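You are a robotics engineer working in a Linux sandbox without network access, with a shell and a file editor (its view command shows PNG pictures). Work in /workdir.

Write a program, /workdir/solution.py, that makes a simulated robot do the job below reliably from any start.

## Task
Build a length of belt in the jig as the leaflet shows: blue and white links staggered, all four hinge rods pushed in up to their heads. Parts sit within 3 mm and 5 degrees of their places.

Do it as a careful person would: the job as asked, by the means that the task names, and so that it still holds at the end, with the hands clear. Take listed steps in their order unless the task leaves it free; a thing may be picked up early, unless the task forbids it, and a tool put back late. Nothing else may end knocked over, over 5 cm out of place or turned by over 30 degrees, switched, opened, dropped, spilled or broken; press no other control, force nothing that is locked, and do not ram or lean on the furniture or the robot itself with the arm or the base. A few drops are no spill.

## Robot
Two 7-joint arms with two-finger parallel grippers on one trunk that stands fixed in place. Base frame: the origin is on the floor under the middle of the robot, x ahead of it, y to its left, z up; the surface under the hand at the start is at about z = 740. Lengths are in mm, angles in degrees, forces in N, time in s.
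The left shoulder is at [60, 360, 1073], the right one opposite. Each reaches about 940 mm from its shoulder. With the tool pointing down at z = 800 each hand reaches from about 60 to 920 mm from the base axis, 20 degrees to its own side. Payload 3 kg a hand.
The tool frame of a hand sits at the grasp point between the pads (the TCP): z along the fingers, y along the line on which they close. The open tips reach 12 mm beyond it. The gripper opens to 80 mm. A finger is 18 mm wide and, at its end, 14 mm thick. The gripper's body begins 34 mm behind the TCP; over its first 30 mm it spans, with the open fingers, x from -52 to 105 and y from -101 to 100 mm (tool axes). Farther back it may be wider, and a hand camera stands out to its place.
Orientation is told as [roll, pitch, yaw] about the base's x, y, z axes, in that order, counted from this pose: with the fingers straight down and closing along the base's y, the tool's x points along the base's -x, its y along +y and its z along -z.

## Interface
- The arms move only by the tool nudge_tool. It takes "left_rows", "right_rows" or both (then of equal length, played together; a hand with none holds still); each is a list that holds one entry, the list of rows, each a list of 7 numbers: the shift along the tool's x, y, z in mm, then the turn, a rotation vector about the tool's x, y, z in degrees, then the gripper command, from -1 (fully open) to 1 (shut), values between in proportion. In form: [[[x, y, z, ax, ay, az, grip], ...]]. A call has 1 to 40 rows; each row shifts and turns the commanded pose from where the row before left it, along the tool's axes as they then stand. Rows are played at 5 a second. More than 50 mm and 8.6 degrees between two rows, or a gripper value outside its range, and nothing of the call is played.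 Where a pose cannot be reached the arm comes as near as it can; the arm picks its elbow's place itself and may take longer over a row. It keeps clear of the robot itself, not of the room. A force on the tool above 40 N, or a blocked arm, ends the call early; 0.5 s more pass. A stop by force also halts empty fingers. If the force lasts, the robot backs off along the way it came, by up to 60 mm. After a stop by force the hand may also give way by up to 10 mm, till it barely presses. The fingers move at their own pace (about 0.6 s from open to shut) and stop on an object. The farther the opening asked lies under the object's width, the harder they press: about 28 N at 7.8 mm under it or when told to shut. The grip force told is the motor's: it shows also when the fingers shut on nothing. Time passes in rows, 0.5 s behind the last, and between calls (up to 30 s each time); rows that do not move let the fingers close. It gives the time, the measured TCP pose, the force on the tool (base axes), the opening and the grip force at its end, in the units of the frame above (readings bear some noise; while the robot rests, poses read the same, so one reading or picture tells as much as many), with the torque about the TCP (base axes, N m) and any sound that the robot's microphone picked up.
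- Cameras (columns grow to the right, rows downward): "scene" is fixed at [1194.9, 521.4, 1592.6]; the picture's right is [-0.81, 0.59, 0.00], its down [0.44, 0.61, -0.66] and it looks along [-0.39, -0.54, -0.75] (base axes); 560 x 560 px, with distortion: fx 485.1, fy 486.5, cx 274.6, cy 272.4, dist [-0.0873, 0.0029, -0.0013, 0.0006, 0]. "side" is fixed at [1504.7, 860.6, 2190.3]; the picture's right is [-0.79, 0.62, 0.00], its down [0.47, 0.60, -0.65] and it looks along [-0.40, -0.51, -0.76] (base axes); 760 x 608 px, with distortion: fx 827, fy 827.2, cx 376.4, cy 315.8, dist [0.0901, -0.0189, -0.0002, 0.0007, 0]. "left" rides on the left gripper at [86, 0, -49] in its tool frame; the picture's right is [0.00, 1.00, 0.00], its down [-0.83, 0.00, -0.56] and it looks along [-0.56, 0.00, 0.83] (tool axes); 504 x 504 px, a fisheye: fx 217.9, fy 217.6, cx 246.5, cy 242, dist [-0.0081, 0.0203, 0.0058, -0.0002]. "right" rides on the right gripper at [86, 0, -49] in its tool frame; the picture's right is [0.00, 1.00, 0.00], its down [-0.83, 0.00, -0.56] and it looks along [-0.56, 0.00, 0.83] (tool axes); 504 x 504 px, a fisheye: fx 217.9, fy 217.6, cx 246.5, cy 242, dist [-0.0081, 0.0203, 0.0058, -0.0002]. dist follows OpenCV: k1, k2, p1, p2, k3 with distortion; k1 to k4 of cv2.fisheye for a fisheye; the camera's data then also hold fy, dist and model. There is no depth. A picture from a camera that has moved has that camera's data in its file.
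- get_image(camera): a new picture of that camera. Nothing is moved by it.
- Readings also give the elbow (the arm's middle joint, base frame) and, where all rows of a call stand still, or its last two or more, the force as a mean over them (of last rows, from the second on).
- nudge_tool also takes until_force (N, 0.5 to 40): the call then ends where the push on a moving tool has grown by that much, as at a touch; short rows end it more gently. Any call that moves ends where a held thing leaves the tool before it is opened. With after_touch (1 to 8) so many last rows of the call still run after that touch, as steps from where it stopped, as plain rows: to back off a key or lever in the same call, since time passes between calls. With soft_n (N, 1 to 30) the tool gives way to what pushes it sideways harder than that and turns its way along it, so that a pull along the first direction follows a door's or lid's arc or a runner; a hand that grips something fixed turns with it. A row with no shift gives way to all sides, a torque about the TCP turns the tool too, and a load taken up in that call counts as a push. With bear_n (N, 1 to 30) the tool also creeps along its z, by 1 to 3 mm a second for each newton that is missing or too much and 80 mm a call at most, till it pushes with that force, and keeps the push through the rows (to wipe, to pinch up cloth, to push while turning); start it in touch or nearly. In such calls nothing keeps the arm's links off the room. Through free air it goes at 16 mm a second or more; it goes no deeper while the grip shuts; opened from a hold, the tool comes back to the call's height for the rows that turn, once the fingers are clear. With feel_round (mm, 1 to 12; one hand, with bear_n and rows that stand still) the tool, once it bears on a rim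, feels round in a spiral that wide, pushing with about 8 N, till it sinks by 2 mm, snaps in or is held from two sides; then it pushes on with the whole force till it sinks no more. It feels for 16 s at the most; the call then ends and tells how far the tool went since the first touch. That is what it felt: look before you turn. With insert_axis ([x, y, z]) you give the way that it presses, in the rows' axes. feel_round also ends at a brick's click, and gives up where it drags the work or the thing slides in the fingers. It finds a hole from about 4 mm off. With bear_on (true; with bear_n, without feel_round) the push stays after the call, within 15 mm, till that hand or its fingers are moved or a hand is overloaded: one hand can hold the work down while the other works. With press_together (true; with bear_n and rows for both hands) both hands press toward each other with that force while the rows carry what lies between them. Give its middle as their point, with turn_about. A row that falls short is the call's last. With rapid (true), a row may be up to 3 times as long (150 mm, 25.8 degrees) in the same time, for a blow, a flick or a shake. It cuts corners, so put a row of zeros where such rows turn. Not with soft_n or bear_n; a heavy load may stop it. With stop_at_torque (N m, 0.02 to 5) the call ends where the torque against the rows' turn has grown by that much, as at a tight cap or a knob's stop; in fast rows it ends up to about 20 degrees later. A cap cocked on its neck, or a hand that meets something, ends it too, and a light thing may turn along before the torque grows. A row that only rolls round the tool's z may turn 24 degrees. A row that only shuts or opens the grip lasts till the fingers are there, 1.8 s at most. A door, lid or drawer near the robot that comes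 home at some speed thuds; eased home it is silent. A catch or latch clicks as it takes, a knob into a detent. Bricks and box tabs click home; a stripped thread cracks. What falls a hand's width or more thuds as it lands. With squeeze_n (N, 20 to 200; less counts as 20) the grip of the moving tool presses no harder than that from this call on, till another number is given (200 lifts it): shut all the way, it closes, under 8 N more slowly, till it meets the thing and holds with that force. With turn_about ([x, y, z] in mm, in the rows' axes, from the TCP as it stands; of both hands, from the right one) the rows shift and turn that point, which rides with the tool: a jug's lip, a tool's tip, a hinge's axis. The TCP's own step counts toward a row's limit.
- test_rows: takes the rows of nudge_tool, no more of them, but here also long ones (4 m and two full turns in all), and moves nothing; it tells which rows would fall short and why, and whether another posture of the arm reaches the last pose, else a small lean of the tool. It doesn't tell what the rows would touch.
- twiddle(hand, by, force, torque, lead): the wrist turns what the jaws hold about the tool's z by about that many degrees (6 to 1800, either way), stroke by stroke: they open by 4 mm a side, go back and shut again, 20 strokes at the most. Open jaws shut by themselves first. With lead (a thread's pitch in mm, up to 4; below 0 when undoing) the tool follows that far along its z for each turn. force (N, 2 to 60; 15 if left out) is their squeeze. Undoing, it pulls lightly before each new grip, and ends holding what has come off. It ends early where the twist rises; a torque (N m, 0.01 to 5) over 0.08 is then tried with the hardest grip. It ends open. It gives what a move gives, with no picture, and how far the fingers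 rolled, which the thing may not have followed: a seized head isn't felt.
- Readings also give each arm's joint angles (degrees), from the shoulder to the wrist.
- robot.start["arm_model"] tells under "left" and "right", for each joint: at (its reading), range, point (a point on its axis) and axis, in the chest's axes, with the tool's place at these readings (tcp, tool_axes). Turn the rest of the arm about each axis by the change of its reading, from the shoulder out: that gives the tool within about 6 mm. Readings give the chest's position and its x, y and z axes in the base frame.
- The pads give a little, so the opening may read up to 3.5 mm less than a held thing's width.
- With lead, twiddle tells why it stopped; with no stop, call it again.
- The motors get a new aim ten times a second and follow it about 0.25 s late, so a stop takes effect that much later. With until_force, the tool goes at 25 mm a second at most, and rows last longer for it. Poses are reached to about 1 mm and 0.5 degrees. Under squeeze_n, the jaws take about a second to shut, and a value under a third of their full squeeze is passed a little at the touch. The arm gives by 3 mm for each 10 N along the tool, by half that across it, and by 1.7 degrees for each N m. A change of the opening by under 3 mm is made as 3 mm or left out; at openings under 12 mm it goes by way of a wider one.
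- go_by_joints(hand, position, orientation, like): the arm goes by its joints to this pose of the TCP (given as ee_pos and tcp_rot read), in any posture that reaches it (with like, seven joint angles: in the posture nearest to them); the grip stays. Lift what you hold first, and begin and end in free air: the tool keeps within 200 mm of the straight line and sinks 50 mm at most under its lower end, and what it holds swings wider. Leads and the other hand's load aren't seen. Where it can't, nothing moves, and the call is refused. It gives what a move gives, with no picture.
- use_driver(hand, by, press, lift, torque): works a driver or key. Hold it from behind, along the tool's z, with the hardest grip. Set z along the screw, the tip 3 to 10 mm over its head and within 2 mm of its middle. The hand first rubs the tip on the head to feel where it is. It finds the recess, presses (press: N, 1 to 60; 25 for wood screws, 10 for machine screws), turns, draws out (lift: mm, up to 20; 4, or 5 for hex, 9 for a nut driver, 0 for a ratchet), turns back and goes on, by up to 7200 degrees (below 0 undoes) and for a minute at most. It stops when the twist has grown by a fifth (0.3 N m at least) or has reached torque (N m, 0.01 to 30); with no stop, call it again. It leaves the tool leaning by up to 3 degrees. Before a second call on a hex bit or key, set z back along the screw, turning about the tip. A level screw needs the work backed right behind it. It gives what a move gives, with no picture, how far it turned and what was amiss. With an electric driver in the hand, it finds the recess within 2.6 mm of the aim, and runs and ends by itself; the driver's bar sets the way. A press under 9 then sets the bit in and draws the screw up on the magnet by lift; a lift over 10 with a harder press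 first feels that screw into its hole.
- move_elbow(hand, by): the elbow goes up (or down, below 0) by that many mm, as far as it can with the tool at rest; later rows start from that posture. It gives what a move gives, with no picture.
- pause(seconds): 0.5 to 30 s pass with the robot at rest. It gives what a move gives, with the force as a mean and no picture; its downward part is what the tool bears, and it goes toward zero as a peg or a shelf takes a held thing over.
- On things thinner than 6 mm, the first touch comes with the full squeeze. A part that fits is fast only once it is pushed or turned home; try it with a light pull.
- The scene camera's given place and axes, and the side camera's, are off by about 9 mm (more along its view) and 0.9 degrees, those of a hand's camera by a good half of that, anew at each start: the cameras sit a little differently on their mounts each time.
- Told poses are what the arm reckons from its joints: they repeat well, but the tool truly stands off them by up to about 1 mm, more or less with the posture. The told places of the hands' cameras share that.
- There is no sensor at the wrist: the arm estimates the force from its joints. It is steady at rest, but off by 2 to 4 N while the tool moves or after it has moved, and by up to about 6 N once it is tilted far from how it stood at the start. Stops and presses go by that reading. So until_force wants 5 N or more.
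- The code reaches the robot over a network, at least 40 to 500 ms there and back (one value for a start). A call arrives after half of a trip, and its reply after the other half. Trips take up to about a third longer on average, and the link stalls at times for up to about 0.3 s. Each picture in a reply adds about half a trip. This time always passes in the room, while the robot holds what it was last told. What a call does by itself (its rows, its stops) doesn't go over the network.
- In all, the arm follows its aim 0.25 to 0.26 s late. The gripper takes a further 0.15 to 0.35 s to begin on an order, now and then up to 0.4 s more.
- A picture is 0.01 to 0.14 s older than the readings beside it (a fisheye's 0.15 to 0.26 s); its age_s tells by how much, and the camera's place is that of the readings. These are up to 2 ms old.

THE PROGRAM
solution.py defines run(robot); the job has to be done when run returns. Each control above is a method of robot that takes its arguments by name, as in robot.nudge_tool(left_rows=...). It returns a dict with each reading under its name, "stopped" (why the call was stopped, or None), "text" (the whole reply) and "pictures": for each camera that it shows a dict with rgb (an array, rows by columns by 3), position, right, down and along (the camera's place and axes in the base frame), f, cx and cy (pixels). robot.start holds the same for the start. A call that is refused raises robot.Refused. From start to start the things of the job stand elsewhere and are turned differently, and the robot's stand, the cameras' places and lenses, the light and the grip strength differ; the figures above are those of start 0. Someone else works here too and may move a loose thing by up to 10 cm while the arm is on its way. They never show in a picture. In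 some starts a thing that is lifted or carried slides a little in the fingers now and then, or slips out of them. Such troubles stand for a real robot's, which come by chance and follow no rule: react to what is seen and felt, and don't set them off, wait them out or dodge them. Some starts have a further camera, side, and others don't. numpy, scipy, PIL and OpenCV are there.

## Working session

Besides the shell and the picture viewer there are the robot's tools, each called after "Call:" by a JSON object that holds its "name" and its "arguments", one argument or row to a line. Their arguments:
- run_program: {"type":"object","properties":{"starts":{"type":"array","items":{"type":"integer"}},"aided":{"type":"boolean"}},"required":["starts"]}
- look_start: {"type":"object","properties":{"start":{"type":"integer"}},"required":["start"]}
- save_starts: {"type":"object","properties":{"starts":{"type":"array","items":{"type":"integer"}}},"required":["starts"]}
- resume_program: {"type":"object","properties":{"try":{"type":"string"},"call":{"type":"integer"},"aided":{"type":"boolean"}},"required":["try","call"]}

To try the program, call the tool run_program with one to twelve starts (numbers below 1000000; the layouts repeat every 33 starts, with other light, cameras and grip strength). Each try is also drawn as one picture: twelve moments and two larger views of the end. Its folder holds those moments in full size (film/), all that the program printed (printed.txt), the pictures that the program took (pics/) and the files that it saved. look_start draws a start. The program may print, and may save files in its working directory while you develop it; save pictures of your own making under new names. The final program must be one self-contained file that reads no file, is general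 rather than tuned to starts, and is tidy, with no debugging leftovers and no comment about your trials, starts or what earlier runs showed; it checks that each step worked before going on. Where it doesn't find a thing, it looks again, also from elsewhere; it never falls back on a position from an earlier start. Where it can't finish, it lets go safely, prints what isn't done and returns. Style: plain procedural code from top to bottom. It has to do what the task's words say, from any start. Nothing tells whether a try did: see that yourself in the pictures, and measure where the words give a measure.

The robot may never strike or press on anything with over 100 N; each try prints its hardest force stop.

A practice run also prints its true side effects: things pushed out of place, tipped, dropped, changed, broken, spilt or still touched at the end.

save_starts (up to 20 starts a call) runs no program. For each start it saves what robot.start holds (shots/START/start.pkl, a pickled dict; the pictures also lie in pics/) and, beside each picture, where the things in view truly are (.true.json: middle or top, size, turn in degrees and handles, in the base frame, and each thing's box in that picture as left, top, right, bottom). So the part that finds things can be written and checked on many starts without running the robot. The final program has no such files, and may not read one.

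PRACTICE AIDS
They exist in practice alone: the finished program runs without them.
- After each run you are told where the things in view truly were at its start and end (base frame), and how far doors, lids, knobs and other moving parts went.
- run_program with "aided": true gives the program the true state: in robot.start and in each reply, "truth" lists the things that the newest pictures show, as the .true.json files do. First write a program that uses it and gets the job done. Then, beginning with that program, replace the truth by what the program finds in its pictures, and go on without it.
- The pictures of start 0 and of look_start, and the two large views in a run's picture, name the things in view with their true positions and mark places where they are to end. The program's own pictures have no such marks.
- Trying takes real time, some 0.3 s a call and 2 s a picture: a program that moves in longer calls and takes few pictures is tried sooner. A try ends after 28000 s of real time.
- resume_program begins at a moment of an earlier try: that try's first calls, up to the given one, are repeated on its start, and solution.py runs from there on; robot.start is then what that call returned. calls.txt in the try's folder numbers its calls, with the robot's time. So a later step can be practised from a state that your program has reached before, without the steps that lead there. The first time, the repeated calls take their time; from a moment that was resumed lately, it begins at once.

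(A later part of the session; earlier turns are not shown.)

```bash
cd /workdir/dev; cat p4_task.py
```

```text
# ---------------------------------------------------------------- handling the parts

# What the fingers read on a link's rib, across an overturned link and on a rod's head.
GRIP_WIDTHS = {"blue": (3.5, 9), "white": (3.5, 9), "white on end": (3.5, 9), "white on back": (45, 52),
               "white on rib": (45, 52), "blue on back": (25, 53), "blue on rib": (25, 53), "rod": (9, 13.5)}


def forget(cell, part):
    cell.loose = [other for other in cell.loose if other is not part]


def surroundings(cell, but=None):
    return screens(cell) + [(part.kind, part.pose) for part in cell.loose if part is not but]


def look_about(cell, hand, kind, middle):
    """Looks for a lacking part near this point from three sides: on the bench, then on top of the other things."""
    views = []
    for twist in (-40, -130, 50):
        if kind in lacking(cell):
            views.append(look_at(cell, hand, np.r_[middle[:2], TABLE + 15], 190, twist))
            take_stock(cell, views[-1:])
    if kind in lacking(cell):
        others = surroundings(cell)
        solids = [place(pose, corners) for name, pose in others if name != "leaflet"
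                  for corners in SHAPES[name]["solids"]]
        ground = relief(solids + [place(pose, BOUNDS["rest"]) for _, pose in cell.rests])
        finds = find_lying(views, kind, others)
        if not any(quality > 0.6 for _, _, quality in finds):
            finds.append((kind, *find_fallen(views, kind, middle, ground, others)))
        kind, pose, quality = max(finds, key=lambda find: find[2])
        FALLEN.append(dict(views=[view["number"] for view in views], kind=needed_as(kind), middle=middle, others=others, rests=cell.rests, call=len(CALLS), found=(pose, quality)))  #DBG
        log(cell, hand, "FALLEN", kind, quality, *([] if pose is None else [pose[:3, 3], yaw_of(pose), tilt_of(pose)]))  #DBG
        if quality > 0.5:
            cell.loose.append(SimpleNamespace(kind=kind, pose=pose, score=quality, misses=0))


def find_again(cell, hand, part):
    """Looks for a part that is not where it was: nearby, then all over the bench."""
    log(cell, hand, "FIND AGAIN", part.kind, part.pose[:3, 3])  #DBG
    forget(cell, part)
    look_about(cell, hand, needed_as(part.kind), place(part.pose, BOUNDS[part.kind].mean(0)))
    survey(cell)


def close_fit(cell, view, part):
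    """The pose of a loose part in a close picture, and the quality of the fit."""
    others, rod = surroundings(cell, part), part.kind == "rod"
    poses = [part.pose @ flat(0, 0, 0, turn) for turn in (0, -4, 4, -8, 8)]
    if rod:
        poses += [pose @ flat(8 - ROD_TIP, 0, 0, 180) for pose in poses]
    radius = 12 if rod else 6 if part.pose[2, 3] > TABLE + 3 else 28
    level = best_fit([view], part.kind, poses, radius, others, ROLLING if rod else LEVEL)
    aslant = fit([view], part.kind, level[0], TUMBLING if rod else LOOSE, others)
    mark(cell, view, part.kind, (aslant if level[1] < min(0.55, aslant[1] - 0.1) else level)[0])  #DBG
    log(cell, view["hand"], "close", part.kind, level[0][:3, 3], yaw_of(level[0]), "moved", apart(level[0], part.pose), level[1], "aslant", (inv(level[0]) @ aslant[0])[:3, 3], turn_of(inv(level[0]) @ aslant[0]), aslant[1])  #DBG
    return aslant if level[1] < min(0.55, aslant[1] - 0.1) else level


def let_go(cell, hand, opening=None):
    """Opens the fingers, unless told otherwise just enough to free what they hold, and lifts the hand."""
    set_fingers(cell, hand, opening or max(cell.reading[hand + "_opening"] + 10, 22))
    rise(cell, hand, 45)


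def pick_up(cell, part, plan):
    """Looks at the part from just above it and grips it; tells whether the hand holds it."""
    hand = plan.hand
    cell.opening[hand] = max(plan.opening, 44)
    part.misses += 1
    if not travel(cell, hand, raised(plan.start @ plan.grip, 45), [plan.start @ plan.grip], part):
        return False
    pose, quality = close_fit(cell, look(cell, hand), part)
    if quality < 0.5 or part.misses > 4:
        cell.doubted.append(part)
        find_again(cell, hand, part)
        return False
    start, shifted, part.pose = pose @ inv(part.pose) @ plan.start, apart(pose, part.pose), pose
    if shifted > 10:
        return False
    cell.opening[hand] = plan.opening
    settle(cell, hand, start @ flat(0, 0, 35 if part.kind in OVERTURNED else 19) @ plan.grip, 0.7)
    left = creep(cell, hand, start @ plan.grip)
    log(cell, hand, "down", left, measured(cell, hand)[:3, 3] - (start @ plan.grip)[:3, 3])  #DBG
    if left < 3.5 and GRIP_WIDTHS[part.kind][0] < set_fingers(cell, hand, 0) < GRIP_WIDTHS[part.kind][1]:
        log(cell, hand, "gripped", cell.reading[hand + "_opening"], cell.reading[hand + "_grasp_force"], cell.reading[hand + "_wrist_force"])  #DBG
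        part.grip, part.misses = plan.hold, 0
        return True
    log(cell, hand, "MISSED", cell.reading[hand + "_opening"])  #DBG
    MISSED.append(start @ plan.grip)
    let_go(cell, hand, plan.opening)
    return False


def carry(cell, hand, part, goal, work):
    """Carries the held part to the goal, or as low over it as is clear; tells whether it got there."""
    for repeat in range(3):
        if holding(cell, hand):
            if travel(cell, hand, goal @ part.grip, [pose @ part.grip for pose in work], part):
                return holding(cell, hand)
            set_fingers(cell, hand, 0)
    return False


def see_in_hand(cell, view, part):
    """Measures how the part sits in the fingers, for it may have slid; tells whether it is seen there."""
    pose = view["tool"] @ inv(part.grip)
    if part.kind == "rod":
        view = dict(view, gripper=gripper_planes(18))
        poses = [tipped_as_seen(view, pose @ flat(0, 0, up)) for up in (0, -3, -6, 3)]
        near = fit([view], "rod", poses[0], (1, 1, 1, 0.01, 0.01, 0.7))
        far = near if near[1] > 0.45 else best_fit([view], "rod", poses, 9, (), (2, 1, 2, 0.01, 0.01, 0.7), 4)
    else:
        poses = [pose @ frame((0, 0, rib), (0, tip, 0)) @ flat(0, 0, -21)
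                 for rib in (21, 17) for tip in range(-24, 25, 4)]
        near = fit([view], part.kind, pose, (3, 1.5, 2, 1.5, 3, 1.5))
        far = near if near[1] > 0.6 else best_fit([view], part.kind, poses, 14, (), LOOSE, 5)
    found, quality = far if far[1] > near[1] + 0.1 else near
    if part.kind == "rod":
        found = tipped_as_seen(view, found)
    mark(cell, view, part.kind, found)  #DBG
    log(cell, view["hand"], "in hand", part.kind, (inv(pose) @ found)[:3, 3], turn_of(inv(pose) @ found), near[1], far[1])  #DBG
    if quality < (0.25 if part.kind == "rod" else 0.35):        # glare may hide much of a rod's shaft
        return False
    part.grip = inv(found) @ view["tool"]
    return holding(cell, view["hand"])


def set_down(cell, hand, part, spot):
    """Sets the held part down on this spot; where it has tipped or got elsewhere, it is looked for."""
    upright = part.kind not in OVERTURNED
    if carry(cell, hand, part, raised(spot, 36), [spot]):
        if upright:
            see_in_hand(cell, look(cell, hand), part)
        settle(cell, hand, raised(spot, 12) @ part.grip, 1)
    if holding(cell, hand):
        creep(cell, hand, raised(cell.aim[hand], (spot @ part.grip)[2, 3] - 1 - cell.aim[hand][2, 3]))
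    part.pose = measured(cell, hand) @ inv(part.grip)
    placed = upright and holding(cell, hand) and apart(part.pose, spot) < 4
    log(cell, hand, "set down" if placed else "LOST", part.kind, part.pose[:3, 3], place(inv(cell.jig), part.pose[:3, 3]))  #DBG
    let_go(cell, hand, None if upright else RIGHTING[part.kind][3])
    if placed:
        part.pose = spot
    else:
        find_again(cell, hand, part)


# ---------------------------------------------------------------- the links

def lay_link(cell, hand, part, end):
    """Lowers the held link into the jig, steering by the link and the jig in one picture; tells whether it is in."""
    if not carry(cell, hand, part, raised(end, 36), [end]):
        return False
    blocked = 0
    for attempt in range(7):
        view = look(cell, hand)
        if blocked == 2 or not see_in_hand(cell, view, part):
            break
        jig = jig_in(cell, view, [(part.kind, view["tool"] @ inv(part.grip))])
        goal = jig @ inv(cell.jig) @ end @ part.grip
        off = apart(view["tool"], raised(goal, 18))
        if off > 6:
            move(cell, hand, raised(goal, max(view["tool"][2, 3] - goal[2, 3], 18)), still=0)
            if creep(cell, hand, raised(goal, 18), 12, 5) > 5:
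                break
        if settle(cell, hand, raised(goal, 18)) and off < 2:
            creep(cell, hand, raised(goal, -0.3), 7, 2)
            log(cell, hand, "lowered", measured(cell, hand)[:3, 3] - goal[:3, 3], cell.reading[hand + "_wrist_force"])  #DBG
            if holding(cell, hand) and measured(cell, hand)[2, 3] - goal[2, 3] < 2:
                cell.opening[hand] = 16
                move(cell, hand, raised(cell.aim[hand], 0.9), still=4)      # so that the fingers don't drag the link
                rise(cell, hand, 45)
                return True
            blocked += 1
            move(cell, hand, raised(goal, 18), 5)
    return False


def seated(cell, view, jig, k):
    """Whether the picture shows a link lying properly in place k."""
    kind, x, y = LINK_PLACES[k]
    goal = jig @ flat(x, y, 0)
    pose, quality = fit([view], kind, goal, (2, 2, 2, 2, 2, 2), screens(cell, goal))
    error = inv(goal) @ pose
    mark(cell, view, kind, pose)  #DBG
    log(cell, view["hand"], "SEAT", k, error[:3, 3], turn_of(error), quality)  #DBG
    return quality > 0.45 and norm(error[:3, 3]) < 2.8 and norm(turn_of(error)) < 4


def check_links(cell, hand, places, twists):
    """Looks at laid links from one side after another; one that is not seen in its place counts as loose again."""
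    for twist in twists:
        if places:
            middle = place(cell.jig, [(*LINK_PLACES[k][1:], 14) for k in places]).mean(0)
            view = look_at(cell, hand, middle, 130, twist) if twist else look(cell, hand)
            jig = jig_in(cell, view)
            places = [k for k in places if not seated(cell, view, jig, k)]
    for k in places:
        cell.laid.remove(k)
        kind, x, y = LINK_PLACES[k]
        find_again(cell, hand, SimpleNamespace(kind=kind, pose=cell.jig @ flat(x, y, 0)))


def check_belt(cell):
    """Looks whether the laid links that no rod holds yet are still in their places."""
    free = [k for k in cell.laid if all(abs(LINK_PLACES[k][2] - y) > PITCH for y in cell.gaps)]
    check_links(cell, cell.last_hand, free, (-40, -130, 50))


def sweep_in(cell, stray):
    """One go at sweeping this link in, if it lies too far off for any grip; tells whether there was a way to try."""
    solids, distance = obstacles(cell, stray), min(norm(stray.pose[:3, 3] - shoulder_of(hand)) for hand in HANDS)
    combs = [part for part in cell.loose if part.kind == "blue" and part.pose[2, 3] < TABLE + 3 and part is not stray]
    if distance < 870 or not combs or cell.sweeps == 5 or loose_grips(stray.kind, stray.pose, solids):
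        return False
    plan = plan_sweep(stray.kind, stray.pose, combs, solids)
    if plan.cost == np.inf:
        return False
    hand, comb = plan.hand, plan.part
    log(cell, hand, "PLAN SWEEP", stray.pose[:3, 3], "cost", plan.cost, comb.pose[:3, 3], "to", plan.end[:3, 3], "slant", wrap(yaw_of(plan.stroke[0]) - heading_of(hand, stray.pose[:3, 3]) - 180), (inv(plan.end) @ plan.stroke[-1])[:3, 3], turn_of(plan.grip @ DOWN))  #DBG
    if pick_up(cell, comb, plan):
        cell.sweeps += 1
        if carry(cell, hand, comb, raised(plan.stroke[0], 36), plan.stroke):
            see_in_hand(cell, look(cell, hand), comb)
            if creep(cell, hand, plan.stroke[0] @ comb.grip) < 5:
                play(cell, hand, plan.stroke @ comb.grip, 1, until_force=10)
                log(cell, hand, "  swept", measured(cell, hand)[:3, 3] - (plan.stroke[-1] @ comb.grip)[:3, 3])  #DBG
                look(cell, hand)  #DBG
                stray.pose = frame((plan.end - stray.pose)[:3, 3] * (1, 1, 0)) @ stray.pose
            rise(cell, hand, 45)
        set_down(cell, hand, comb, plan.start)
        find_again(cell, hand, stray)
    return True


def choose_link(cell, k):
    """The link to handle next and its plan; one that lies awkwardly is first brought to a better spot."""
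    kind, x, y = LINK_PLACES[k]
    links = [part for part in cell.loose if part.kind in CELLS]
    fallen = [part for part in links if part.pose[2, 3] > TABLE + 3][:1]
    goal, solids = cell.jig @ flat(x, y, 0), obstacles(cell, *fallen)
    for part in fallen or links:
        astray = part.kind in OVERTURNED or (fallen and part.kind != kind)
        if astray or plan_transfers([part.pose], part.pose, solids)[0].cost > 140:
            plan = plan_fetch(part.kind, part.pose, cell.jig, cell.jig, obstacles(cell, part))
            if plan.cost < np.inf:
                return part, plan
    links = [part for part in fallen or links if part.kind == kind]
    *plans, ideal = plan_transfers([part.pose for part in links] + [goal], goal, solids)
    ranks = [plan.cost + 5 * part.misses - 20 * part.score for part, plan in zip(links, plans)]
    for part, plan in ((links[n], plans[n]) for n in np.argsort(ranks)):
        if plan.cost > ideal.cost + 50:
            plan = cheapest([plan, plan_fetch(kind, part.pose, goal, cell.jig, obstacles(cell, part))])
        if plan.cost < np.inf:
            return part, plan
    return None, None


def lay_next_link(cell):
    """One go at the first empty place; tells whether there was a link to try."""
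    k = min(set(range(len(LINK_PLACES))) - set(cell.laid))
    part, plan = choose_link(cell, k)
    if part is None:
        return False
    hand = cell.last_hand = plan.hand
    log(cell, hand, "PLAN", k, part.kind, part.pose[:3, 3], "cost", plan.cost, turn_of(plan.grip @ DOWN), plan.grip[0, 3], "to", plan.end[:3, 3])  #DBG
    if not pick_up(cell, part, plan):
        return True
    if plan.end[2, 3] < TABLE + JIG_HEIGHT / 2:
        set_down(cell, hand, part, plan.end)
    elif lay_link(cell, hand, part, plan.end):
        forget(cell, part)
        cell.laid.append(k)
        check_links(cell, hand, [k], (None, -40, -130))
    else:
        blocked, solids, link = holding(cell, hand), obstacles(cell, part), measured(cell, hand) @ inv(part.grip)
        spots = free_spots(part.kind, link, plan.end, cell.jig, solids)
        set_down(cell, hand, part, best_spot(hand, measured(cell, hand), part.grip, spots, solids)[0])
        if blocked:
            check_belt(cell)
            for kind in lacking(cell):
                look_about(cell, hand, kind, plan.end[:3, 3])
    return True


# ---------------------------------------------------------------- the rods

# Where a rod's tip butts against a knuckle, the rod is tried again, turned by these angles about its head.
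PECKS = [(0, 0), (0, 0), (-1, 0), (1, 0), (0, 1), (0, -1), (-1, 1), (-1, -1), (1, 1), (1, -1), (-2, 0), (2, 0)]


def tip_hidden(view, part):
    """Whether the held rod droops so far that the camera looks straight along it and its head may hide its tip."""
    log(SimpleNamespace(reading=dict(clock=0)), view["hand"], "eye over rod", place(part.grip @ inv(view["tool"]), view["eye"][:3, 3]))  #DBG
    return place(part.grip @ inv(view["tool"]), view["eye"][:3, 3])[2] < 15


def level_rod(cell, hand, part, hinge, taken):
    """Turns a drooping rod back to how it was taken, by leaning the hand while the rod's tip rests on the bench."""
    start = raised(hinge @ flat(ROD_TIP + 18, 0, 0), 7)
    dip = np.degrees(np.arcsin((start[2, 3] - TABLE - 3) / (ROD_TIP * start[2, 2])))
    part.grip = taken
    move(cell, hand, frame((start @ taken - cell.aim[hand])[:3, 3]) @ cell.aim[hand], 6, 0)
    creep(cell, hand, start @ frame(turn=(0, -dip, 0)) @ taken, 12, 2)
    log(cell, hand, "LEVELLED", dip, turn_of(inv(start) @ measured(cell, hand) @ inv(taken)), cell.reading[hand + "_wrist_force"], cell.reading[hand + "_opening"])  #DBG
    move(cell, hand, start @ taken, 4)


def line_up(cell, hand, part, hinge, taken):
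    """Sets the held rod on the hinge line, its tip just before the belt; gives that line as the camera sees it."""
    levelled = False
    for repeat in range(6):
        view = look(cell, hand)
        found = see_in_hand(cell, view, part)
        if holding(cell, hand) and not levelled and (not found or tip_hidden(view, part)):
            level_rod(cell, hand, part, hinge, taken)
            levelled = True
            continue
        if not found:
            return None
        seen = jig_in(cell, view) @ inv(cell.jig) @ hinge
        tip = place(inv(seen) @ view["tool"] @ inv(part.grip), (-ROD_TIP, 0, 0))
        log(cell, hand, "tip", tip)  #DBG
        if tip[0] > 8:
            move(cell, hand, seen @ flat(ROD_TIP + tip[0], 0, 0) @ part.grip, still=0)
        settle(cell, hand, seen @ flat(ROD_TIP, 0, 0) @ part.grip, 0.4)
        if norm(tip) < 2:
            break
    return seen


def inside_belt(view, part):
    """Whether the far half of the held rod is out of sight, as it is in the hinge but not on top of the belt."""
    return shaft_seen(view, view["tool"] @ inv(part.grip), [flat(x, 0, 0) for x in range(-150, -110, 4)]).mean() < 0


def thread_rod(cell, hand, part, hinge):
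    """Feeds the held rod more than half-way into the hinge; gives how far it then sticks out, or None."""
    if not carry(cell, hand, part, hinge @ flat(ROD_TIP + 18, 0, 0), [hinge @ flat(x, 0, 0) for x in THREADING]):
        return None
    gap, seen, taken = ROD_TIP, hinge, part.grip
    for peck in PECKS:
        if gap == ROD_TIP:
            seen = line_up(cell, hand, part, hinge, taken)
        if seen is None or not holding(cell, hand):
            break
        grip = frame(turn=(0, *peck)) @ part.grip
        settle(cell, hand, seen @ flat(gap, 0, 0) @ grip, 0.4)
        gap = LET_GO + creep(cell, hand, seen @ flat(LET_GO, 0, 0) @ grip, 9, 2.5)
        log(cell, hand, "threading", peck, gap, (inv(seen) @ measured(cell, hand) @ inv(grip))[:3, 3], cell.reading[hand + "_wrist_force"])  #DBG
        far_enough = gap < LET_GO + 20 and holding(cell, hand)
        if far_enough and inside_belt(look(cell, hand), part):
            return gap
        log(cell, hand, "NOT IN", far_enough)  #DBG
        gap = ROD_TIP if far_enough or gap > ROD_TIP - 20 else gap + 12
        move(cell, hand, seen @ flat(gap, 0, 0) @ grip, 4)
    if holding(cell, hand) and gap < ROD_TIP:
        move(cell, hand, seen @ flat(ROD_TIP, 0, 0) @ part.grip, 5)
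    return None


def measure_rod(cell, hand, y):
    """Looks how far the rod at this hinge sticks out, and notes it; tells whether there is one."""
    head = place(cell.jig, (ROD_HOME + cell.gaps.pop(y, 60), y, 7))
    for twist in (None, -40, -130, 50):
        view = look_at(cell, hand, head, 120, twist) if twist else look(cell, hand)
        hinge = jig_in(cell, view) @ flat(ROD_HOME, y, 7)
        poses = [hinge @ frame((gap, 0, -sag * (gap + 50) / 57), (0, sag, 0))
                 for gap in np.arange(-4, ROD_TIP - 15, 3) for sag in (0, 1.5)[:1 + (gap > 40)]]
        pose, quality = best_fit([view], "rod", poses, 1, screens(cell), (5, 1, 1, 0.01, 0.5, 0.5), 5)
        mark(cell, view, "rod", pose)  #DBG
        log(cell, hand, "ROD GAP", y, (inv(hinge) @ pose)[:3, 3], quality)  #DBG
        if quality > 0.45:
            cell.gaps[y] = (inv(hinge) @ pose)[0, 3]
            return True
    return False


def start_rod(cell, y):
    """One go at putting a rod into this hinge, a fallen one first; tells whether there was a rod to try."""
    hinge, rods = cell.jig @ flat(ROD_HOME, y, 7), [part for part in cell.loose if part.kind == "rod"]
    plan = cheapest(plan_rod([rod], hinge, obstacles(cell, rod)) for rod in rods if not on_rest(rod.pose))
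    if plan.cost == np.inf:
        plan = plan_rod(rods, hinge, obstacles(cell))
    if plan.cost == np.inf:
        return False
    hand, part, cell.last_hand = plan.hand, plan.part, plan.hand
    log(cell, hand, "PLAN ROD", y, part.pose[:3, 3], plan.cost, "roll", turn_of(inv(hinge) @ plan.end)[0], turn_of(HALF_TURN @ plan.grip @ DOWN))  #DBG
    if not pick_up(cell, part, plan):
        return True
    gap = thread_rod(cell, hand, part, plan.end)
    if gap is None and holding(cell, hand):
        set_down(cell, hand, part, part.pose)
        return True
    part.pose = measured(cell, hand) @ inv(part.grip)
    forget(cell, part)
    set_fingers(cell, hand, 24)
    if gap is None:
        rise(cell, hand, 45)
        if not (abs(place(inv(hinge), part.pose[:3, 3]))[1:].max() < 5 and measure_rod(cell, hand, y)):
            find_again(cell, hand, part)
    else:
        move(cell, hand, frame(25 * hinge[:3, 0]) @ cell.aim[hand], 8)
        cell.gaps[y] = gap
    return True


def push_rod(cell, y):
    """Pushes on the head of the rod in this hinge with the shut fingers; tells whether there was a way to try."""
    hinge, first, last = cell.jig @ flat(ROD_HOME, y, 7), cell.gaps[y] + 12, -2.5 - 2 * min(cell.strokes[y], 2)
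    choices = list(itertools.product((5, 14, 22, 30), ROLLS, (180, 0)))
    plan = plan_stroke(hinge, first, last, head_push, choices, obstacles(cell), cell.last_hand)
    if plan.cost == np.inf:
        return False
    hand, behind, home = plan.hand, hinge @ flat(first, 0, 0) @ plan.grip, hinge @ flat(last, 0, 0) @ plan.grip
    cell.opening[hand], cell.last_hand = 0, hand
    if travel(cell, hand, behind, [behind, home]):
        settle(cell, hand, behind, 0.7)
        cell.gaps[y] = max(last + creep(cell, hand, home, 10 + 2 * cell.strokes[y], 2), 0)
        log(cell, hand, "pushed", (inv(hinge) @ measured(cell, hand) @ inv(plan.grip))[:3, 3], cell.reading[hand + "_wrist_force"])  #DBG
        move(cell, hand, frame(15 * hinge[:3, 0]) @ cell.aim[hand], 5, 0)
        rise(cell, hand, 45)
    return True


def draw_rod_back(cell, y):
    """Draws a rod that has jammed back by its head, so that the links settle; tells whether there was a way to try."""
    hinge, first = cell.jig @ flat(ROD_HOME, y, 7), max(cell.gaps[y], 15)
    choices = list(itertools.product((8, 14, 22), ROLLS, [4]))
    plan = plan_stroke(hinge, first, max(LET_GO, first + 20), head_grip, choices, obstacles(cell), cell.last_hand)
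    if plan.cost == np.inf:
        return False
    hand, (start, end) = plan.hand, (hinge @ flat(x, 0, 0) @ plan.grip for x in (first, max(LET_GO, first + 20)))
    cell.opening[hand], cell.last_hand = 24, hand
    if travel(cell, hand, raised(start, 25), [start, end]):
        if creep(cell, hand, start) < 3:
            set_fingers(cell, hand, 0)
            cell.gaps[y] += max(LET_GO - first, 20) - creep(cell, hand, end, 25)
            log(cell, hand, "DRAWN", cell.gaps[y], cell.reading[hand + "_opening"])  #DBG
        let_go(cell, hand, 24)
    return True


def finish_rod(cell, y):
    """One stroke on the rod in this hinge, then a look at it; tells whether there was a way to try."""
    jammed = cell.strokes[y] % 3 == 2 and cell.gaps[y] > 3
    if cell.strokes[y] == 7 or not (draw_rod_back(cell, y) if jammed else push_rod(cell, y)):
        return False
    cell.strokes[y] += 1
    for other in HINGES if len(cell.gaps) == len(HINGES) else [y]:
        head = cell.jig @ flat(ROD_HOME + cell.gaps[other], other, 7)
        if not measure_rod(cell, cell.last_hand, other):
            find_again(cell, cell.last_hand, SimpleNamespace(kind="rod", pose=head))
    return True


# ---------------------------------------------------------------- the job

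def open_hinges(cell):
    return [y for y in HINGES if cell.gaps.get(y, ROD_TIP) > 1]


def try_next_step(cell):
    """One go at the first of the leaflet's steps that is not done; tells whether there was a way to try it."""
    y = open_hinges(cell)[0]
    if len(cell.laid) == len(LINK_PLACES) and y not in cell.gaps:
        check_belt(cell)
    if len(cell.laid) < len(LINK_PLACES):
        return any(sweep_in(cell, part) for part in cell.loose if part.kind in CELLS) or lay_next_link(cell)
    return finish_rod(cell, y) if y in cell.gaps else start_rod(cell, y)


def build_belt(cell):
    """Works through the steps; one that didn't work comes up again, and when it is stuck it surveys the bench anew."""
    surveys = 0
    for attempt in range(60):
        if not open_hinges(cell) or surveys > 3:
            return
        if not try_next_step(cell):
            cell.loose, cell.doubted, surveys = [], [], surveys + 1
            survey(cell)
            for kind in lacking(cell):
                look_about(cell, HANDS[surveys % 2], kind, cell.jig[:3, 3])


def stand_clear(cell):
    """Lowers and lets go of whatever a hand still holds, and parks both hands."""
    for hand in HANDS:
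        if holding(cell, hand):
            creep(cell, hand, raised(cell.aim[hand], TABLE + 13 - cell.aim[hand][2, 3]))
            let_go(cell, hand)
    for hand in HANDS:
        park(cell, hand)


def run(robot):
    ARMS.update({hand: read_arm(robot.start, hand) for hand in HANDS})
    cell = SimpleNamespace(robot=robot, reading=robot.start, opening=dict.fromkeys(HANDS, 80), last_hand=HANDS[0],
                           jig=None, leaflet=None, rests=[], loose=[], doubted=[], laid=[], gaps={},
                           strokes=dict.fromkeys(HINGES, 0), sweeps=0)
    cell.aim = {hand: measured(cell, hand) for hand in HANDS}
    cell.told_mount = {hand: inv(cell.aim[hand]) @ camera_pose(robot.start["pictures"][hand]) for hand in HANDS}
    cell.mount = dict(cell.told_mount)
    try:
        if get_bearings(cell):
            build_belt(cell)
        else:
            print("Not done: the jig was not found.")
    except robot.Refused as refusal:
        print("Given up, for the robot refused a move:", refusal)
    stand_clear(cell)
    for k, (kind, _, _) in enumerate(LINK_PLACES):
        if k not in cell.laid:
            print(f"Not done: the {kind} link of row {k // 2 + 1} is not in its place.")
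    for y in open_hinges(cell):
        print(f"Not done: the rod behind row {HINGES.index(y) + 1} is not pushed home.")
```

```bash
cd /workdir/dev; cat p2_arm.py
```

```text
# ---------------------------------------------------------------- reach and clearance

SIDE = {"left": 1, "right": -1}
ARMS = {}                           # each arm's joints, as the robot tells them at the start
MISSED = []                         # poses of the tool at which a grip has failed
SWINGS = (0, 25, -25, 50)           # readings of the third joint to choose from; it turns the elbow outwards
DOWN = np.diag([-1.0, 1, -1, 1])
HALF_TURN = flat(0, 0, 0, 180)
MARGIN = 5.0                        # kept between the hand and what it passes; the arm keeps twice as much
HAND_POINTS = np.vstack([[(x, y, z) for x, z in ((-17, -36), (17, -36), (-31, -88), (31, -88))
                          for y in np.linspace(-102, 102, 11)],
                         [(x, y, z) for x, z in ((73, -63), (91, -46), (109, -65)) for y in (-14, 14)],
                         box(-20, 20, -100, 100, -140, -60), box(-52, -28, -20, 20, -83, -43)])
# Balls that fill the arm: a joint, how far from it along its axis and along the next joint's, and the radius.
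ARM_BALLS = np.array([(2, -200, 0, 60), (2, -140, 0, 60), (2, -80, 0, 60), (3, -55, 0, 58), (3, 0, 0, 58),
                      (3, 55, 0, 58), (4, -350, 0, 56), (4, -290, 0, 56), (4, -230, 0, 56), (4, -180, 45, 50),
                      (4, -130, 80, 36), (4, -70, 88, 36), (4, 0, 72, 55), (4, 0, 0, 55)])
BOUNDS = {"blue": box(-50, 50, -26, 26, 0, 28), "white": box(-25, 25, -26, 26, 0, 28),
          "white on end": box(-18, 10, -26, 26, 0, 50), "white on back": box(-27, 19, -25, 25, 0, 37),
          "white on rib": box(-26, 26, -25, 25, 0, 28), "blue on back": box(-50, 50, -23, 23, 0, 37),
          "blue on rib": box(-50, 50, -26, 26, 0, 28), "jig": box(-87, 87, -96, 96, -JIG_HEIGHT, 9),
          "rod": box(-ROD_TIP, 8, -6, 6, -6, 6), "rest": box(-150, -8, -20, 20, -ROD_REST, 1),
          "leaflet": np.array([(x, y, z) for x in (-213, 213) for y, z in ((-3, 0), (135, 269), (197, 0))], float)}
UNDERSIDES = {kind: np.array([(x, y, BOUNDS[kind][0, 2]) for x in np.linspace(*BOUNDS[kind][[0, -1], 0], 7)
                              for y in BOUNDS[kind][[0, -1], 1]]) for kind in (*CELLS, "rod")}
BOX_NORMALS = np.array([(1, 0, 0), (-1, 0, 0), (0, 1, 0), (0, -1, 0), (0, 0, 1)], float)
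LEAFLET_NORMALS = np.vstack([BOX_NORMALS[:2], unit(np.array(
    [(x, y, z) for x in (-1, 0, 1)
     for y, z in ((-0.89, 0.45), (-0.5, 0.87), (0, 1), (0.6, 0.8), (0.97, 0.22), (-1, 0), (1, 0))]))])


def tool_at(x, y, z, yaw, pitch=0.0, roll=0.0):
    """A pose of the tool; a pitch above zero raises the camera, and the roll is about the level x axis."""
    return flat(x, y, z, yaw) @ frame(turn=(roll, 0, 0)) @ frame(turn=(0, pitch, 0)) @ DOWN


def raised(pose, height):
    return frame((0, 0, height)) @ pose


def shoulder_of(hand):
    return np.array([60.0, 360.0 * SIDE[hand], 1073.0])


def read_arm(reading, hand):
    told, chest = reading["arm_model"][hand], frame(reading["chest position"])
    tool = frame(told["tcp"])
    for pose, axes in ((chest, reading["chest axes"]), (tool, told["tool_axes"])):
        pose[:3, :3] = Rotation.from_matrix(np.transpose(axes)).as_matrix()
    return SimpleNamespace(at=np.array(told["at"]), limits=np.transpose(told["range"]), tool=chest @ tool,
                           points=place(chest, told["point"]), axes=unit(np.array(told["axis"]) @ chest[:3, :3].T))


def chain(hand, angles):
    """For each set of joint angles: the tool's pose, a point on each joint's axis, and those axes."""
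    arm = ARMS[hand]
    turns = Rotation.from_rotvec(((angles - arm.at)[..., None] * arm.axes).reshape(-1, 3), degrees=True)
    moves = np.tile(np.eye(4), (len(angles), 7, 1, 1))
    moves[..., :3, :3] = turns.as_matrix().reshape(-1, 7, 3, 3)
    moves[..., :3, 3] = arm.points - np.einsum("nkij,kj->nki", moves[..., :3, :3], arm.points)
    for k in range(1, 7):
        moves[:, k] = moves[:, k - 1] @ moves[:, k]
    points, axes = (np.einsum("nkij,kj->nki", moves[..., :3, :3], vectors) for vectors in (arm.points, arm.axes))
    return moves[:, 6] @ arm.tool, points + moves[..., :3, 3], axes


def heading_of(hand, points):
    """In which direction the points lie from the shoulder."""
    ahead = points - shoulder_of(hand)
    return np.degrees(np.arctan2(ahead[..., 1], ahead[..., 0]))


def joints_for(hand, tools, swing):
    """The joint angles that take the tool to each pose, and by how much they miss it."""
    heading = heading_of(hand, tools[:, :3, 3] - 150 * tools[:, :3, 2])
    angles, misses = np.tile((0.0, 45, 0, 90, 0, 50, 0), (len(tools), 1)), np.zeros(len(tools))
    angles[:, 0], angles[:, 2] = -SIDE[hand] * heading - 0.6 * swing, swing
    angles[:, 6] = SIDE[hand] * (np.degrees(np.arctan2(-tools[:, 0, 1], tools[:, 1, 1])) - heading)
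    free, going = [0, 1, 3, 4, 5, 6], np.arange(len(tools))
    for repeat in range(12):
        now, points, axes = chain(hand, angles[going])
        turns = Rotation.from_matrix(tools[going, :3, :3] @ now[:, :3, :3].transpose(0, 2, 1)).as_rotvec()
        errors = np.hstack([tools[going, :3, 3] - now[:, :3, 3], 300 * turns])
        slopes = np.dstack([np.cross(axes, now[:, None, :3, 3] - points), 300 * axes])[:, free]
        steps = np.linalg.solve(slopes @ slopes.transpose(0, 2, 1) + 60 * np.eye(6), slopes @ errors[..., None])[..., 0]
        angles[going[:, None], free] += np.degrees(steps) / np.maximum(abs(steps).max(1, keepdims=True) / 0.5, 1)
        angles[:, 6] = wrap(angles[:, 6] + 45) - 45
        angles, misses[going] = np.clip(angles, *ARMS[hand].limits), norm(errors, axis=1)
        going = going[misses[going] > 0.5]
        if not len(going):
            break
    return angles, misses


def strain(hand, angles, misses):
    """How awkward each posture is: 0 is easy, infinite is out of reach."""
    slack = np.minimum(angles - ARMS[hand].limits[0], ARMS[hand].limits[1] - angles).min(1)
    cost = (np.maximum(62 - angles[:, 3], 0) ** 2 / 15 + np.maximum(24 - slack, 0) + 0.4 * abs(angles[:, 2])
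            + np.maximum(22 - angles[:, 5], 0) ** 2 / 9 + np.maximum(abs(angles[:, 4]) - 70, 0))
    return np.where((misses > 1) | (slack < 4) | (angles[:, 3] < 30), np.inf, cost)


def solids_of(things):
    """The things' outer bounds, as planes in the base frame that face upwards or sideways."""
    solids = []
    for kind, pose in things:
        corners = place(pose, BOUNDS[kind])
        normals = (LEAFLET_NORMALS if kind == "leaflet" else BOX_NORMALS) @ flat(0, 0, 0, yaw_of(pose))[:3, :3].T
        solids.append(np.c_[normals, -(normals @ corners.T).max(1)])
    return solids


def widened(solids, by):
    """The solids with a wider berth round the leaflet, which is the second of them."""
    return [planes - (0, 0, 0, by * (k == 1)) for k, planes in enumerate(solids)]


def room_at(solids, points):
    """How far each point lies outside the nearest solid."""
    return np.min([heights(planes, np.array(points)).max(-1) for planes in solids], 0)


def lift_needed(hand, angles, solids, carried=(), spare=MARGIN):
    """How far each posture must rise for the arm, the hand and the carried points to clear the bench and the solids."""
    tools, joints, axes = chain(hand, angles)
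    own = np.vstack([box(0, 0, 0, 0, -250, -150)[:2], HAND_POINTS, *carried])
    joint, along, across, radius = ARM_BALLS.T
    axes[:, ::2] *= -SIDE[hand]     # the left arm's rolling joints count the other way round
    points = np.hstack([joints[:, joint] + along[:, None] * axes[:, joint] + across[:, None] * axes[:, joint + 1],
                        own @ tools[:, :3, :3].transpose(0, 2, 1) + tools[:, None, :3, 3]])
    room = MARGIN + np.concatenate([radius + spare, (50, 50), np.zeros(len(own) - 2)])
    lifts = TABLE + room - points[..., 2]
    for planes in solids:
        over = ((room[:, None] - heights(planes, points)) / np.maximum(planes[:, 2], 1e-6)).min(-1)
        lifts = np.maximum(lifts, np.minimum(over, 400))
    return lifts.max(1)


def effort(hand, tools, solids, swings=SWINGS):
    """The strain of working at each pose and of standing above it; infinite where there is no room."""
    tools = np.array(tools)
    best = np.full(len(tools), np.inf)
    near = norm(tools[:, :3, 3] - 207 * tools[:, :3, 2] - shoulder_of(hand), axis=1) < 808
    for swing in swings:
        todo = np.flatnonzero(near & (best > 0.4 * abs(swing)))
        if len(todo):
            angles, misses = joints_for(hand, tools[todo], swing)
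            above = joints_for(hand, raised(tools[todo], 45), swing)
            cost = np.maximum(strain(hand, angles, misses), strain(hand, *above))
            better = cost < best[todo]
            todo, angles, cost = todo[better], angles[better], cost[better]
        if len(todo):
            lifts = lift_needed(hand, angles, solids)
            cost += np.clip(lift_needed(hand, angles, widened(solids[:2], 10), spare=25), 0, 30)
            best[todo] = np.minimum(best[todo], cost + np.where(lifts > 2.5, np.inf, 2 * np.maximum(lifts + 3, 0)))
    for tool in MISSED:
        best += 40 * np.exp(-((((tools - tool) * (4, 4, 4, 0.1)) ** 2).sum((1, 2))))
    return best


def station(hand, tool, angles):
    """A tool's pose as its place, its yaw wound the way the wrist is, its lean, and the elbow's swing."""
    wound = heading_of(hand, tool[:3, 3]) + SIDE[hand] * angles[6]
    yaw = wound + wrap(yaw_of(tool) - wound)
    return np.array([*tool[:3, 3], yaw, *turn_of(flat(0, 0, 0, -yaw) @ tool @ DOWN), angles[2]])


def poses_between(stations):
    """Poses in small steps from station to station, and the swing at each."""
    line = [stations[:1]]
    for a, b in zip(stations, stations[1:]):
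        count = max(norm(b[:3] - a[:3]) / 24, (abs(b[3] - a[3]) + norm(b[4:] - a[4:])) / 8, 1)
        line.append(np.linspace(a, b, 1 + int(np.ceil(count)))[1:])
    line = np.vstack(line)
    yaws, leans = (Rotation.from_rotvec(turns, degrees=True) for turns in (line[:, 3:4] * (0, 0, 1), line[:, 4:7]))
    poses = np.tile(np.eye(4), (len(line), 1, 1))
    poses[:, :3, :3], poses[:, :3, 3] = (yaws * leans).as_matrix(), line[:, :3]
    return poses @ DOWN, line[:, 7]


def route(hand, a, b, solids, carried):
    """The poses and joint angles of a way that rises just enough over what is low and goes round what is tall."""
    spots = [(x, SIDE[hand] * y, min(a[2], b[2])) for x in range(400, 801, 80) for y in range(-100, 501, 100)]
    ways = [[a, b]] + [[a, np.r_[spot, a[3:]], np.r_[spot, b[3:]], b] for spot in [a[:3], b[:3]] + spots]
    ways += [[a, np.r_[spot, (a[3:] + b[3:]) / 2], b] for spot in spots]
    best = (np.inf, None, None)
    for stations in sorted(ways, key=lambda way: norm(np.diff(way, axis=0)[:, :3], axis=1).sum()):
        poses, swings = poses_between(np.array(stations))
        if 4 * len(poses) >= best[0]:
            continue
        steps = np.maximum(abs(np.arange(len(poses)) - np.arange(len(poses))[:, None]) - 1, 0)
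        for repeat in range(5):
            angles, misses = joints_for(hand, poses, swings)
            lifts = lift_needed(hand, angles, solids, carried)
            if lifts.max() < 1 or repeat == 4:
                break
            poses[:, 2, 3] += np.maximum((lifts - 14 * steps).max(1), 0)
        extra = max(poses[:, 2, 3].max() - max(a[2], b[2], TABLE + 110), 0)
        faults = (misses > 3).sum() + 5 * (lifts > 3).sum() + 5 * (abs(np.diff(angles, axis=0)).max(1) > 30).sum()
        best = min(best, (4 * len(poses) + 2 * extra + 100 * faults, poses, angles), key=lambda entry: entry[0])
        if not extra and not faults:
            break
    return best[1:]


# ---------------------------------------------------------------- ways to hold things
# A grip is the tool's pose in the frame of the thing that it holds.

ROLLS = (0, 6, -6, 12, -12, 18, -18, 24, -24, 30, -30)      # the hand may roll about a rod to clear the leaflet
LET_GO = 60         # how far a rod still sticks out when it is let go; held farther in, it would lever the links up
THREADING = range(LET_GO, 181, 20)                          # how far it sticks out on the way there
# For an overturned link: x and z of the point to grip, how far to tip it, and the opening of the fingers.
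# A blue link is too long for the fingers to span, so it is tipped end over end.
RIGHTING = {"white on end": (-20, 34, 45, 22), "white on back": (-6, 20, 72, 60), "white on rib": (0, 22, 40, 60),
            "blue on back": (-37, 17, 110, 58), "blue on rib": (-37, 20, 110, 62)}


def rib_grip(pitch, offset=0.0, skew=0.0, roll=0.0):
    """The fingertips astride a link's rib, just above its body."""
    angle = np.radians(pitch)
    return tool_at(offset, 0, 16.3 + 12 * np.cos(angle) + 9 * abs(np.sin(angle)) + 0.3 * abs(roll), skew, pitch, roll)


def head_grip(lean, roll, height):
    """The fingers on a rod's head, leaning towards its tip; the camera looks along the rod from behind."""
    return frame(turn=(roll, 0, 0)) @ tool_at(1, 0, height, 180, -lean)


def head_push(lean, roll, yaw):
    """The edge of the shut fingertips against the back of a rod's head."""
    side = 1 if yaw == 0 else -1
    return frame(turn=(roll, 0, 0)) @ tool_at(8, 0, -2.5, yaw, side * lean) @ frame((-9 * side, 0, -12))


def cheapest(plans):
    return min(plans, key=lambda plan: plan.cost, default=SimpleNamespace(cost=np.inf))


def plan_transfers(links, goal, solids):
    """For each link, the easiest way to take it to the goal in one grip."""
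    starts, ends = np.array([[link, link @ HALF_TURN] for link in links]), np.array([goal, goal @ HALF_TURN])
    plans = [[] for _ in links]
    for hand, pitch in itertools.product(HANDS, (0, -9, 9, -17, 17, -24, 24)):
        grip = rib_grip(pitch)
        laying = effort(hand, ends @ grip, solids) + abs(pitch)
        if laying.min() < np.inf:
            taking = effort(hand, starts.reshape(-1, 4, 4) @ grip, solids).reshape(-1, 2)
            for k, costs in enumerate(taking):
                plans[k].append(SimpleNamespace(
                    cost=costs.min() + laying.min() + norm(links[k][:3, 3] - shoulder_of(hand)) / 50, hand=hand,
                    start=starts[k, costs.argmin()], grip=grip, hold=grip, end=ends[laying.argmin()], opening=24))
    return [cheapest(options) for options in plans]


def outline_of(kind):
    return np.array([(x, y, 5) for x in 12.5 * np.arange(-CELLS[kind], CELLS[kind] + 1, 2) for y in (-25, 0, 25)])


def fingers_of(opening):
    """Points on the outside of the two fingers, in the tool's frame."""
    return np.array([(x, side * (opening / 2 + y), z) for x in (-9, 9) for side in (-1, 1)
                     for y, z in ((0, 12), (14, 12), (14, -8), (21, -15), (28, -23))])


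def awkward_grips(kind, link, solids):
    """Grips for a link that lies far off or hemmed in, the easiest first.

    The fingers may come askew to the rib: they turn the link as they shut.
    """
    far = 12.5 * CELLS[kind] - 13
    skews = (0, 20, -20, 38, -38, 55, -55) + ((70, -70) if kind == "white" else ())
    pitches = (0, -15, -25, -32, 15, 22, 27, 30, 33, 37, 42, 46)
    choices = list(itertools.product(pitches, (0, far, -far), skews, (0, 10, -10)))
    choices += itertools.product((0, 8, -8, 15, -15), (0, far, -far), skews[:3], (5, -5, 15, -15, 20, -20))
    openings = [min(15 + 18 * abs(np.tan(np.radians(skew))) + abs(skew) / 6, 59) for _, _, skew, _ in choices]
    grips, plans = np.array([rib_grip(*choice) for choice in choices]), []
    fingers = np.array([place(grip, fingers_of(opening)) for grip, opening in zip(grips, openings)])
    for hand, start in itertools.product(HANDS, (link, link @ HALF_TURN)):
        room = room_at(solids, place(start, fingers)).min(1)
        costs = effort(hand, start @ grips, solids) + abs(np.array(choices)) @ (1, 0.4, 0.6, 5)
        costs += np.where(room < 0, np.inf, 8 * np.maximum(4 - room, 0))
        for k in np.argsort(costs)[:30]:
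            pitch, offset, skew, _ = choices[k]
            turned = place(start @ flat(offset, 0, 0, skew) @ flat(-offset, 0, 0), outline_of(kind))
            squeeze = max(1 - room_at(solids, turned).min(), 0) if skew else 0
            opening = openings[k] + np.clip(room[k] - 3, 0, 7)
            plans.append(SimpleNamespace(cost=costs[k] + 10 * squeeze, hand=hand, start=start, grip=grips[k],
                                         hold=rib_grip(pitch, offset), opening=opening))
    return sorted((plan for plan in plans if plan.cost < np.inf), key=lambda plan: plan.cost)


def righting_grips(kind, link, solids):
    """Grips for an overturned link, the easiest first; it is set down tipped over to its next resting pose."""
    x, z, tip, opening = RIGHTING[kind]
    tipped, plans = frame((-12.5 * CELLS[kind], 0, 0), (0, tip, 0)), []
    tipped = raised(tipped, 1 - place(tipped, SHAPES[kind]["points"])[:, 2].min())
    starts, leans = ([link, link @ HALF_TURN], (-30, -42, -54)) if tip > 90 else ([link], (0, -15, -30))
    for start, lean, yaw, up, roll in itertools.product(starts, leans, (0, 180), (0, 6, 12), (0, 12, -12)):
        grip, hold = (frame((x, 0, z + up), (0, lean, 0)) @ tool_at(0, 0, 0, yaw, 0, angle) for angle in (roll, 0))
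        drop = max(MARGIN + 4 - place(tipped @ hold, HAND_POINTS)[:, 2].min(), 0)
        fingers = place(start @ grip, fingers_of(opening))
        crowding = max(-room_at(solids, fingers).min(), 0)
        for hand in HANDS if crowding < 10 and fingers[:, 2].min() > link[2, 3] + 2 else []:
            cost = effort(hand, [start @ grip], solids)[0] + drop ** 2 / 4 + up + 2 * abs(roll) + 4 * crowding
            plans.append(SimpleNamespace(cost=cost, hand=hand, start=start, grip=grip, opening=opening,
                                         hold=raised(tipped @ hold, drop)))
    return sorted((plan for plan in plans if plan.cost < 90), key=lambda plan: plan.cost)


def loose_grips(kind, link, solids):
    return (righting_grips if kind in OVERTURNED else awkward_grips)(kind, link, solids)


def free_spots(kind, link, goal, jig, solids):
    """Poses on the bench where a link may be set down, each with the cost of going on from there to the goal."""
    spots = place(jig, [(x, y, -JIG_HEIGHT) for x in range(-420, 421, 28) for y in range(-196, 197, 28)])
    spots = spots[np.min([norm(spots - shoulder_of(hand), axis=1) for hand in HANDS], 0) < 850]
    ends = np.array([flat(*spot, yaw) for spot in spots for yaw in range(0, 180, 45)])
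    room = room_at(solids, outline_of(kind) @ ends[:, :3, :3].transpose(0, 2, 1) + ends[:, None, :3, 3]).min(1)
    costs = norm(ends[:, :3, 3] - link[:3, 3], axis=1) / 12 + np.maximum(30 - room, 0)
    free = np.flatnonzero(room > 14)
    free = free[np.argsort(costs[free])[:750:3]]
    costs = costs[free] + [min(plan.cost, 200) for plan in plan_transfers(ends[free], goal, solids)]
    return np.concatenate([ends[free], ends[free] @ HALF_TURN]), np.tile(costs, 2)


def best_spot(hand, tool, hold, spots, solids):
    """Of the free spots, the best for a hand that stands at this pose with this hold, and its cost."""
    ends, costs = spots
    turns = np.array([joints_for(hand, tools, 0)[0][:, 6] for tools in (ends @ hold, np.array([tool] * len(ends)))])
    costs = costs + effort(hand, ends @ hold, solids) + abs(turns[0] - turns[1]) / 8
    return ends[costs.argmin()], costs.min()


def plan_fetch(kind, link, goal, jig, solids):
    """A way to set a link down on a free spot from which it can be taken to the goal."""
    plans = loose_grips(kind, link, solids)[:12]
    spots = plans and free_spots(kind, link, goal, jig, solids)
    for plan in plans:
        plan.end, onward = best_spot(plan.hand, plan.start @ plan.grip, plan.hold, spots, solids)
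        plan.cost += onward
    return cheapest(plans)


def plan_sweep(kind, link, combs, solids):
    """A way to sweep a far link in, with the side of a blue link that is held by the end of its rib.

    This comb pushes the link square-on along an arc, which bends inwards as the reach allows.
    """
    plans = []
    for hand, pitch in itertools.product(HANDS, (42, 34, 26)):
        grip = rib_grip(pitch, 37)
        starts = [(comb, comb.pose @ flat(0, 0, 0, turn)) for comb in combs for turn in (0, 180)]
        taking = effort(hand, [start @ grip for _, start in starts], solids)
        for side, slant, beyond in itertools.product((-1, 1), range(0, 41, 8), (30, 20, 10)):
            arc = [flat(*link[:2, 3], TABLE + 3, heading_of(hand, link[:3, 3]) + 180 + side * slant)]
            for step in range(10):
                arc.append(arc[-1] @ flat(0, -14 * side, 0, 3 * side))
            width = abs(place(inv(arc[0]) @ link, BOUNDS[kind])[:, 1]).max()
            stroke = arc @ flat(50 - beyond, side * (width + 30), 0)
            room = room_at(solids, [place(pose, outline_of("blue")) for pose in [*arc, *stroke]]).min()
            cost = effort(hand, stroke[::2] @ grip, solids).max() + 10 * max(10 - room, 0) - 4 * (slant + beyond)
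            comb, start = starts[taking.argmin()]
            plans.append(SimpleNamespace(cost=cost + taking.min(), hand=hand, part=comb, start=start, grip=grip,
                                         hold=grip, stroke=stroke, end=arc[-1], opening=24))
    return cheapest(plans)


def on_rest(rod):
    return abs(rod[2, 3] - TABLE - ROD_REST) < 3


def effort_along(hand, hinge, gaps, grips, solids):
    """For each grip, the effort of taking a rod's head along the hinge line with one swing of the elbow."""
    tools = np.concatenate([hinge @ flat(gap, 0, 0) @ grips for gap in gaps])
    return np.min([effort(hand, tools, solids, [swing]).reshape(len(gaps), -1).max(0) for swing in SWINGS], 0)


def plan_rod(rods, hinge, solids):
    """The easiest way to take one of the rods by its head and to bring it in along the hinge line."""
    plans, rolls = [], np.array(ROLLS)
    for hand, lean in itertools.product(HANDS, (14, 8, 20, 2, -6)):
        grips = np.array([head_grip(lean, roll, 4) for roll in rolls])
        threading = effort_along(hand, hinge, THREADING, grips, solids) + abs(rolls) + abs(lean - 14)
        threading += 15 * (not 8 <= lean <= 14)     # the gripper or the head would hide the rod's tip
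        for rod in rods if threading.min() < np.inf else []:
            height, tilting = (4, 1) if on_rest(rod.pose) else (8.5, 5)
            grips = np.array([head_grip(lean, roll, height) for roll in rolls[:5]])
            taking = effort(hand, rod.pose @ grips, solids) + tilting * abs(rolls[:5])
            plans.append(SimpleNamespace(
                cost=taking.min() + threading.min() + 5 * rod.misses + norm(rod.pose[:3, 3] - shoulder_of(hand)) / 50,
                hand=hand, part=rod, start=rod.pose, grip=grips[taking.argmin()], hold=grips[taking.argmin()],
                end=hinge @ frame(turn=(rolls[threading.argmin()] - rolls[taking.argmin()], 0, 0)), opening=21))
    return cheapest(plans)


def plan_stroke(hinge, first, last, contact, choices, solids, used):
    """The easiest way to move a rod along its hinge, with the hand that was used last if that will do."""
    grips, plans = np.array([contact(*choice) for choice in choices]), []
    for hand in HANDS:
        costs = effort_along(hand, hinge, np.linspace(first, last, 7), grips, solids)
        costs += abs(np.array(choices)) @ (0.5, 1, -0.1) + 30 * (hand != used)
        plans.append(SimpleNamespace(cost=costs.min(), hand=hand, grip=grips[costs.argmin()]))
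    return cheapest(plans)
```

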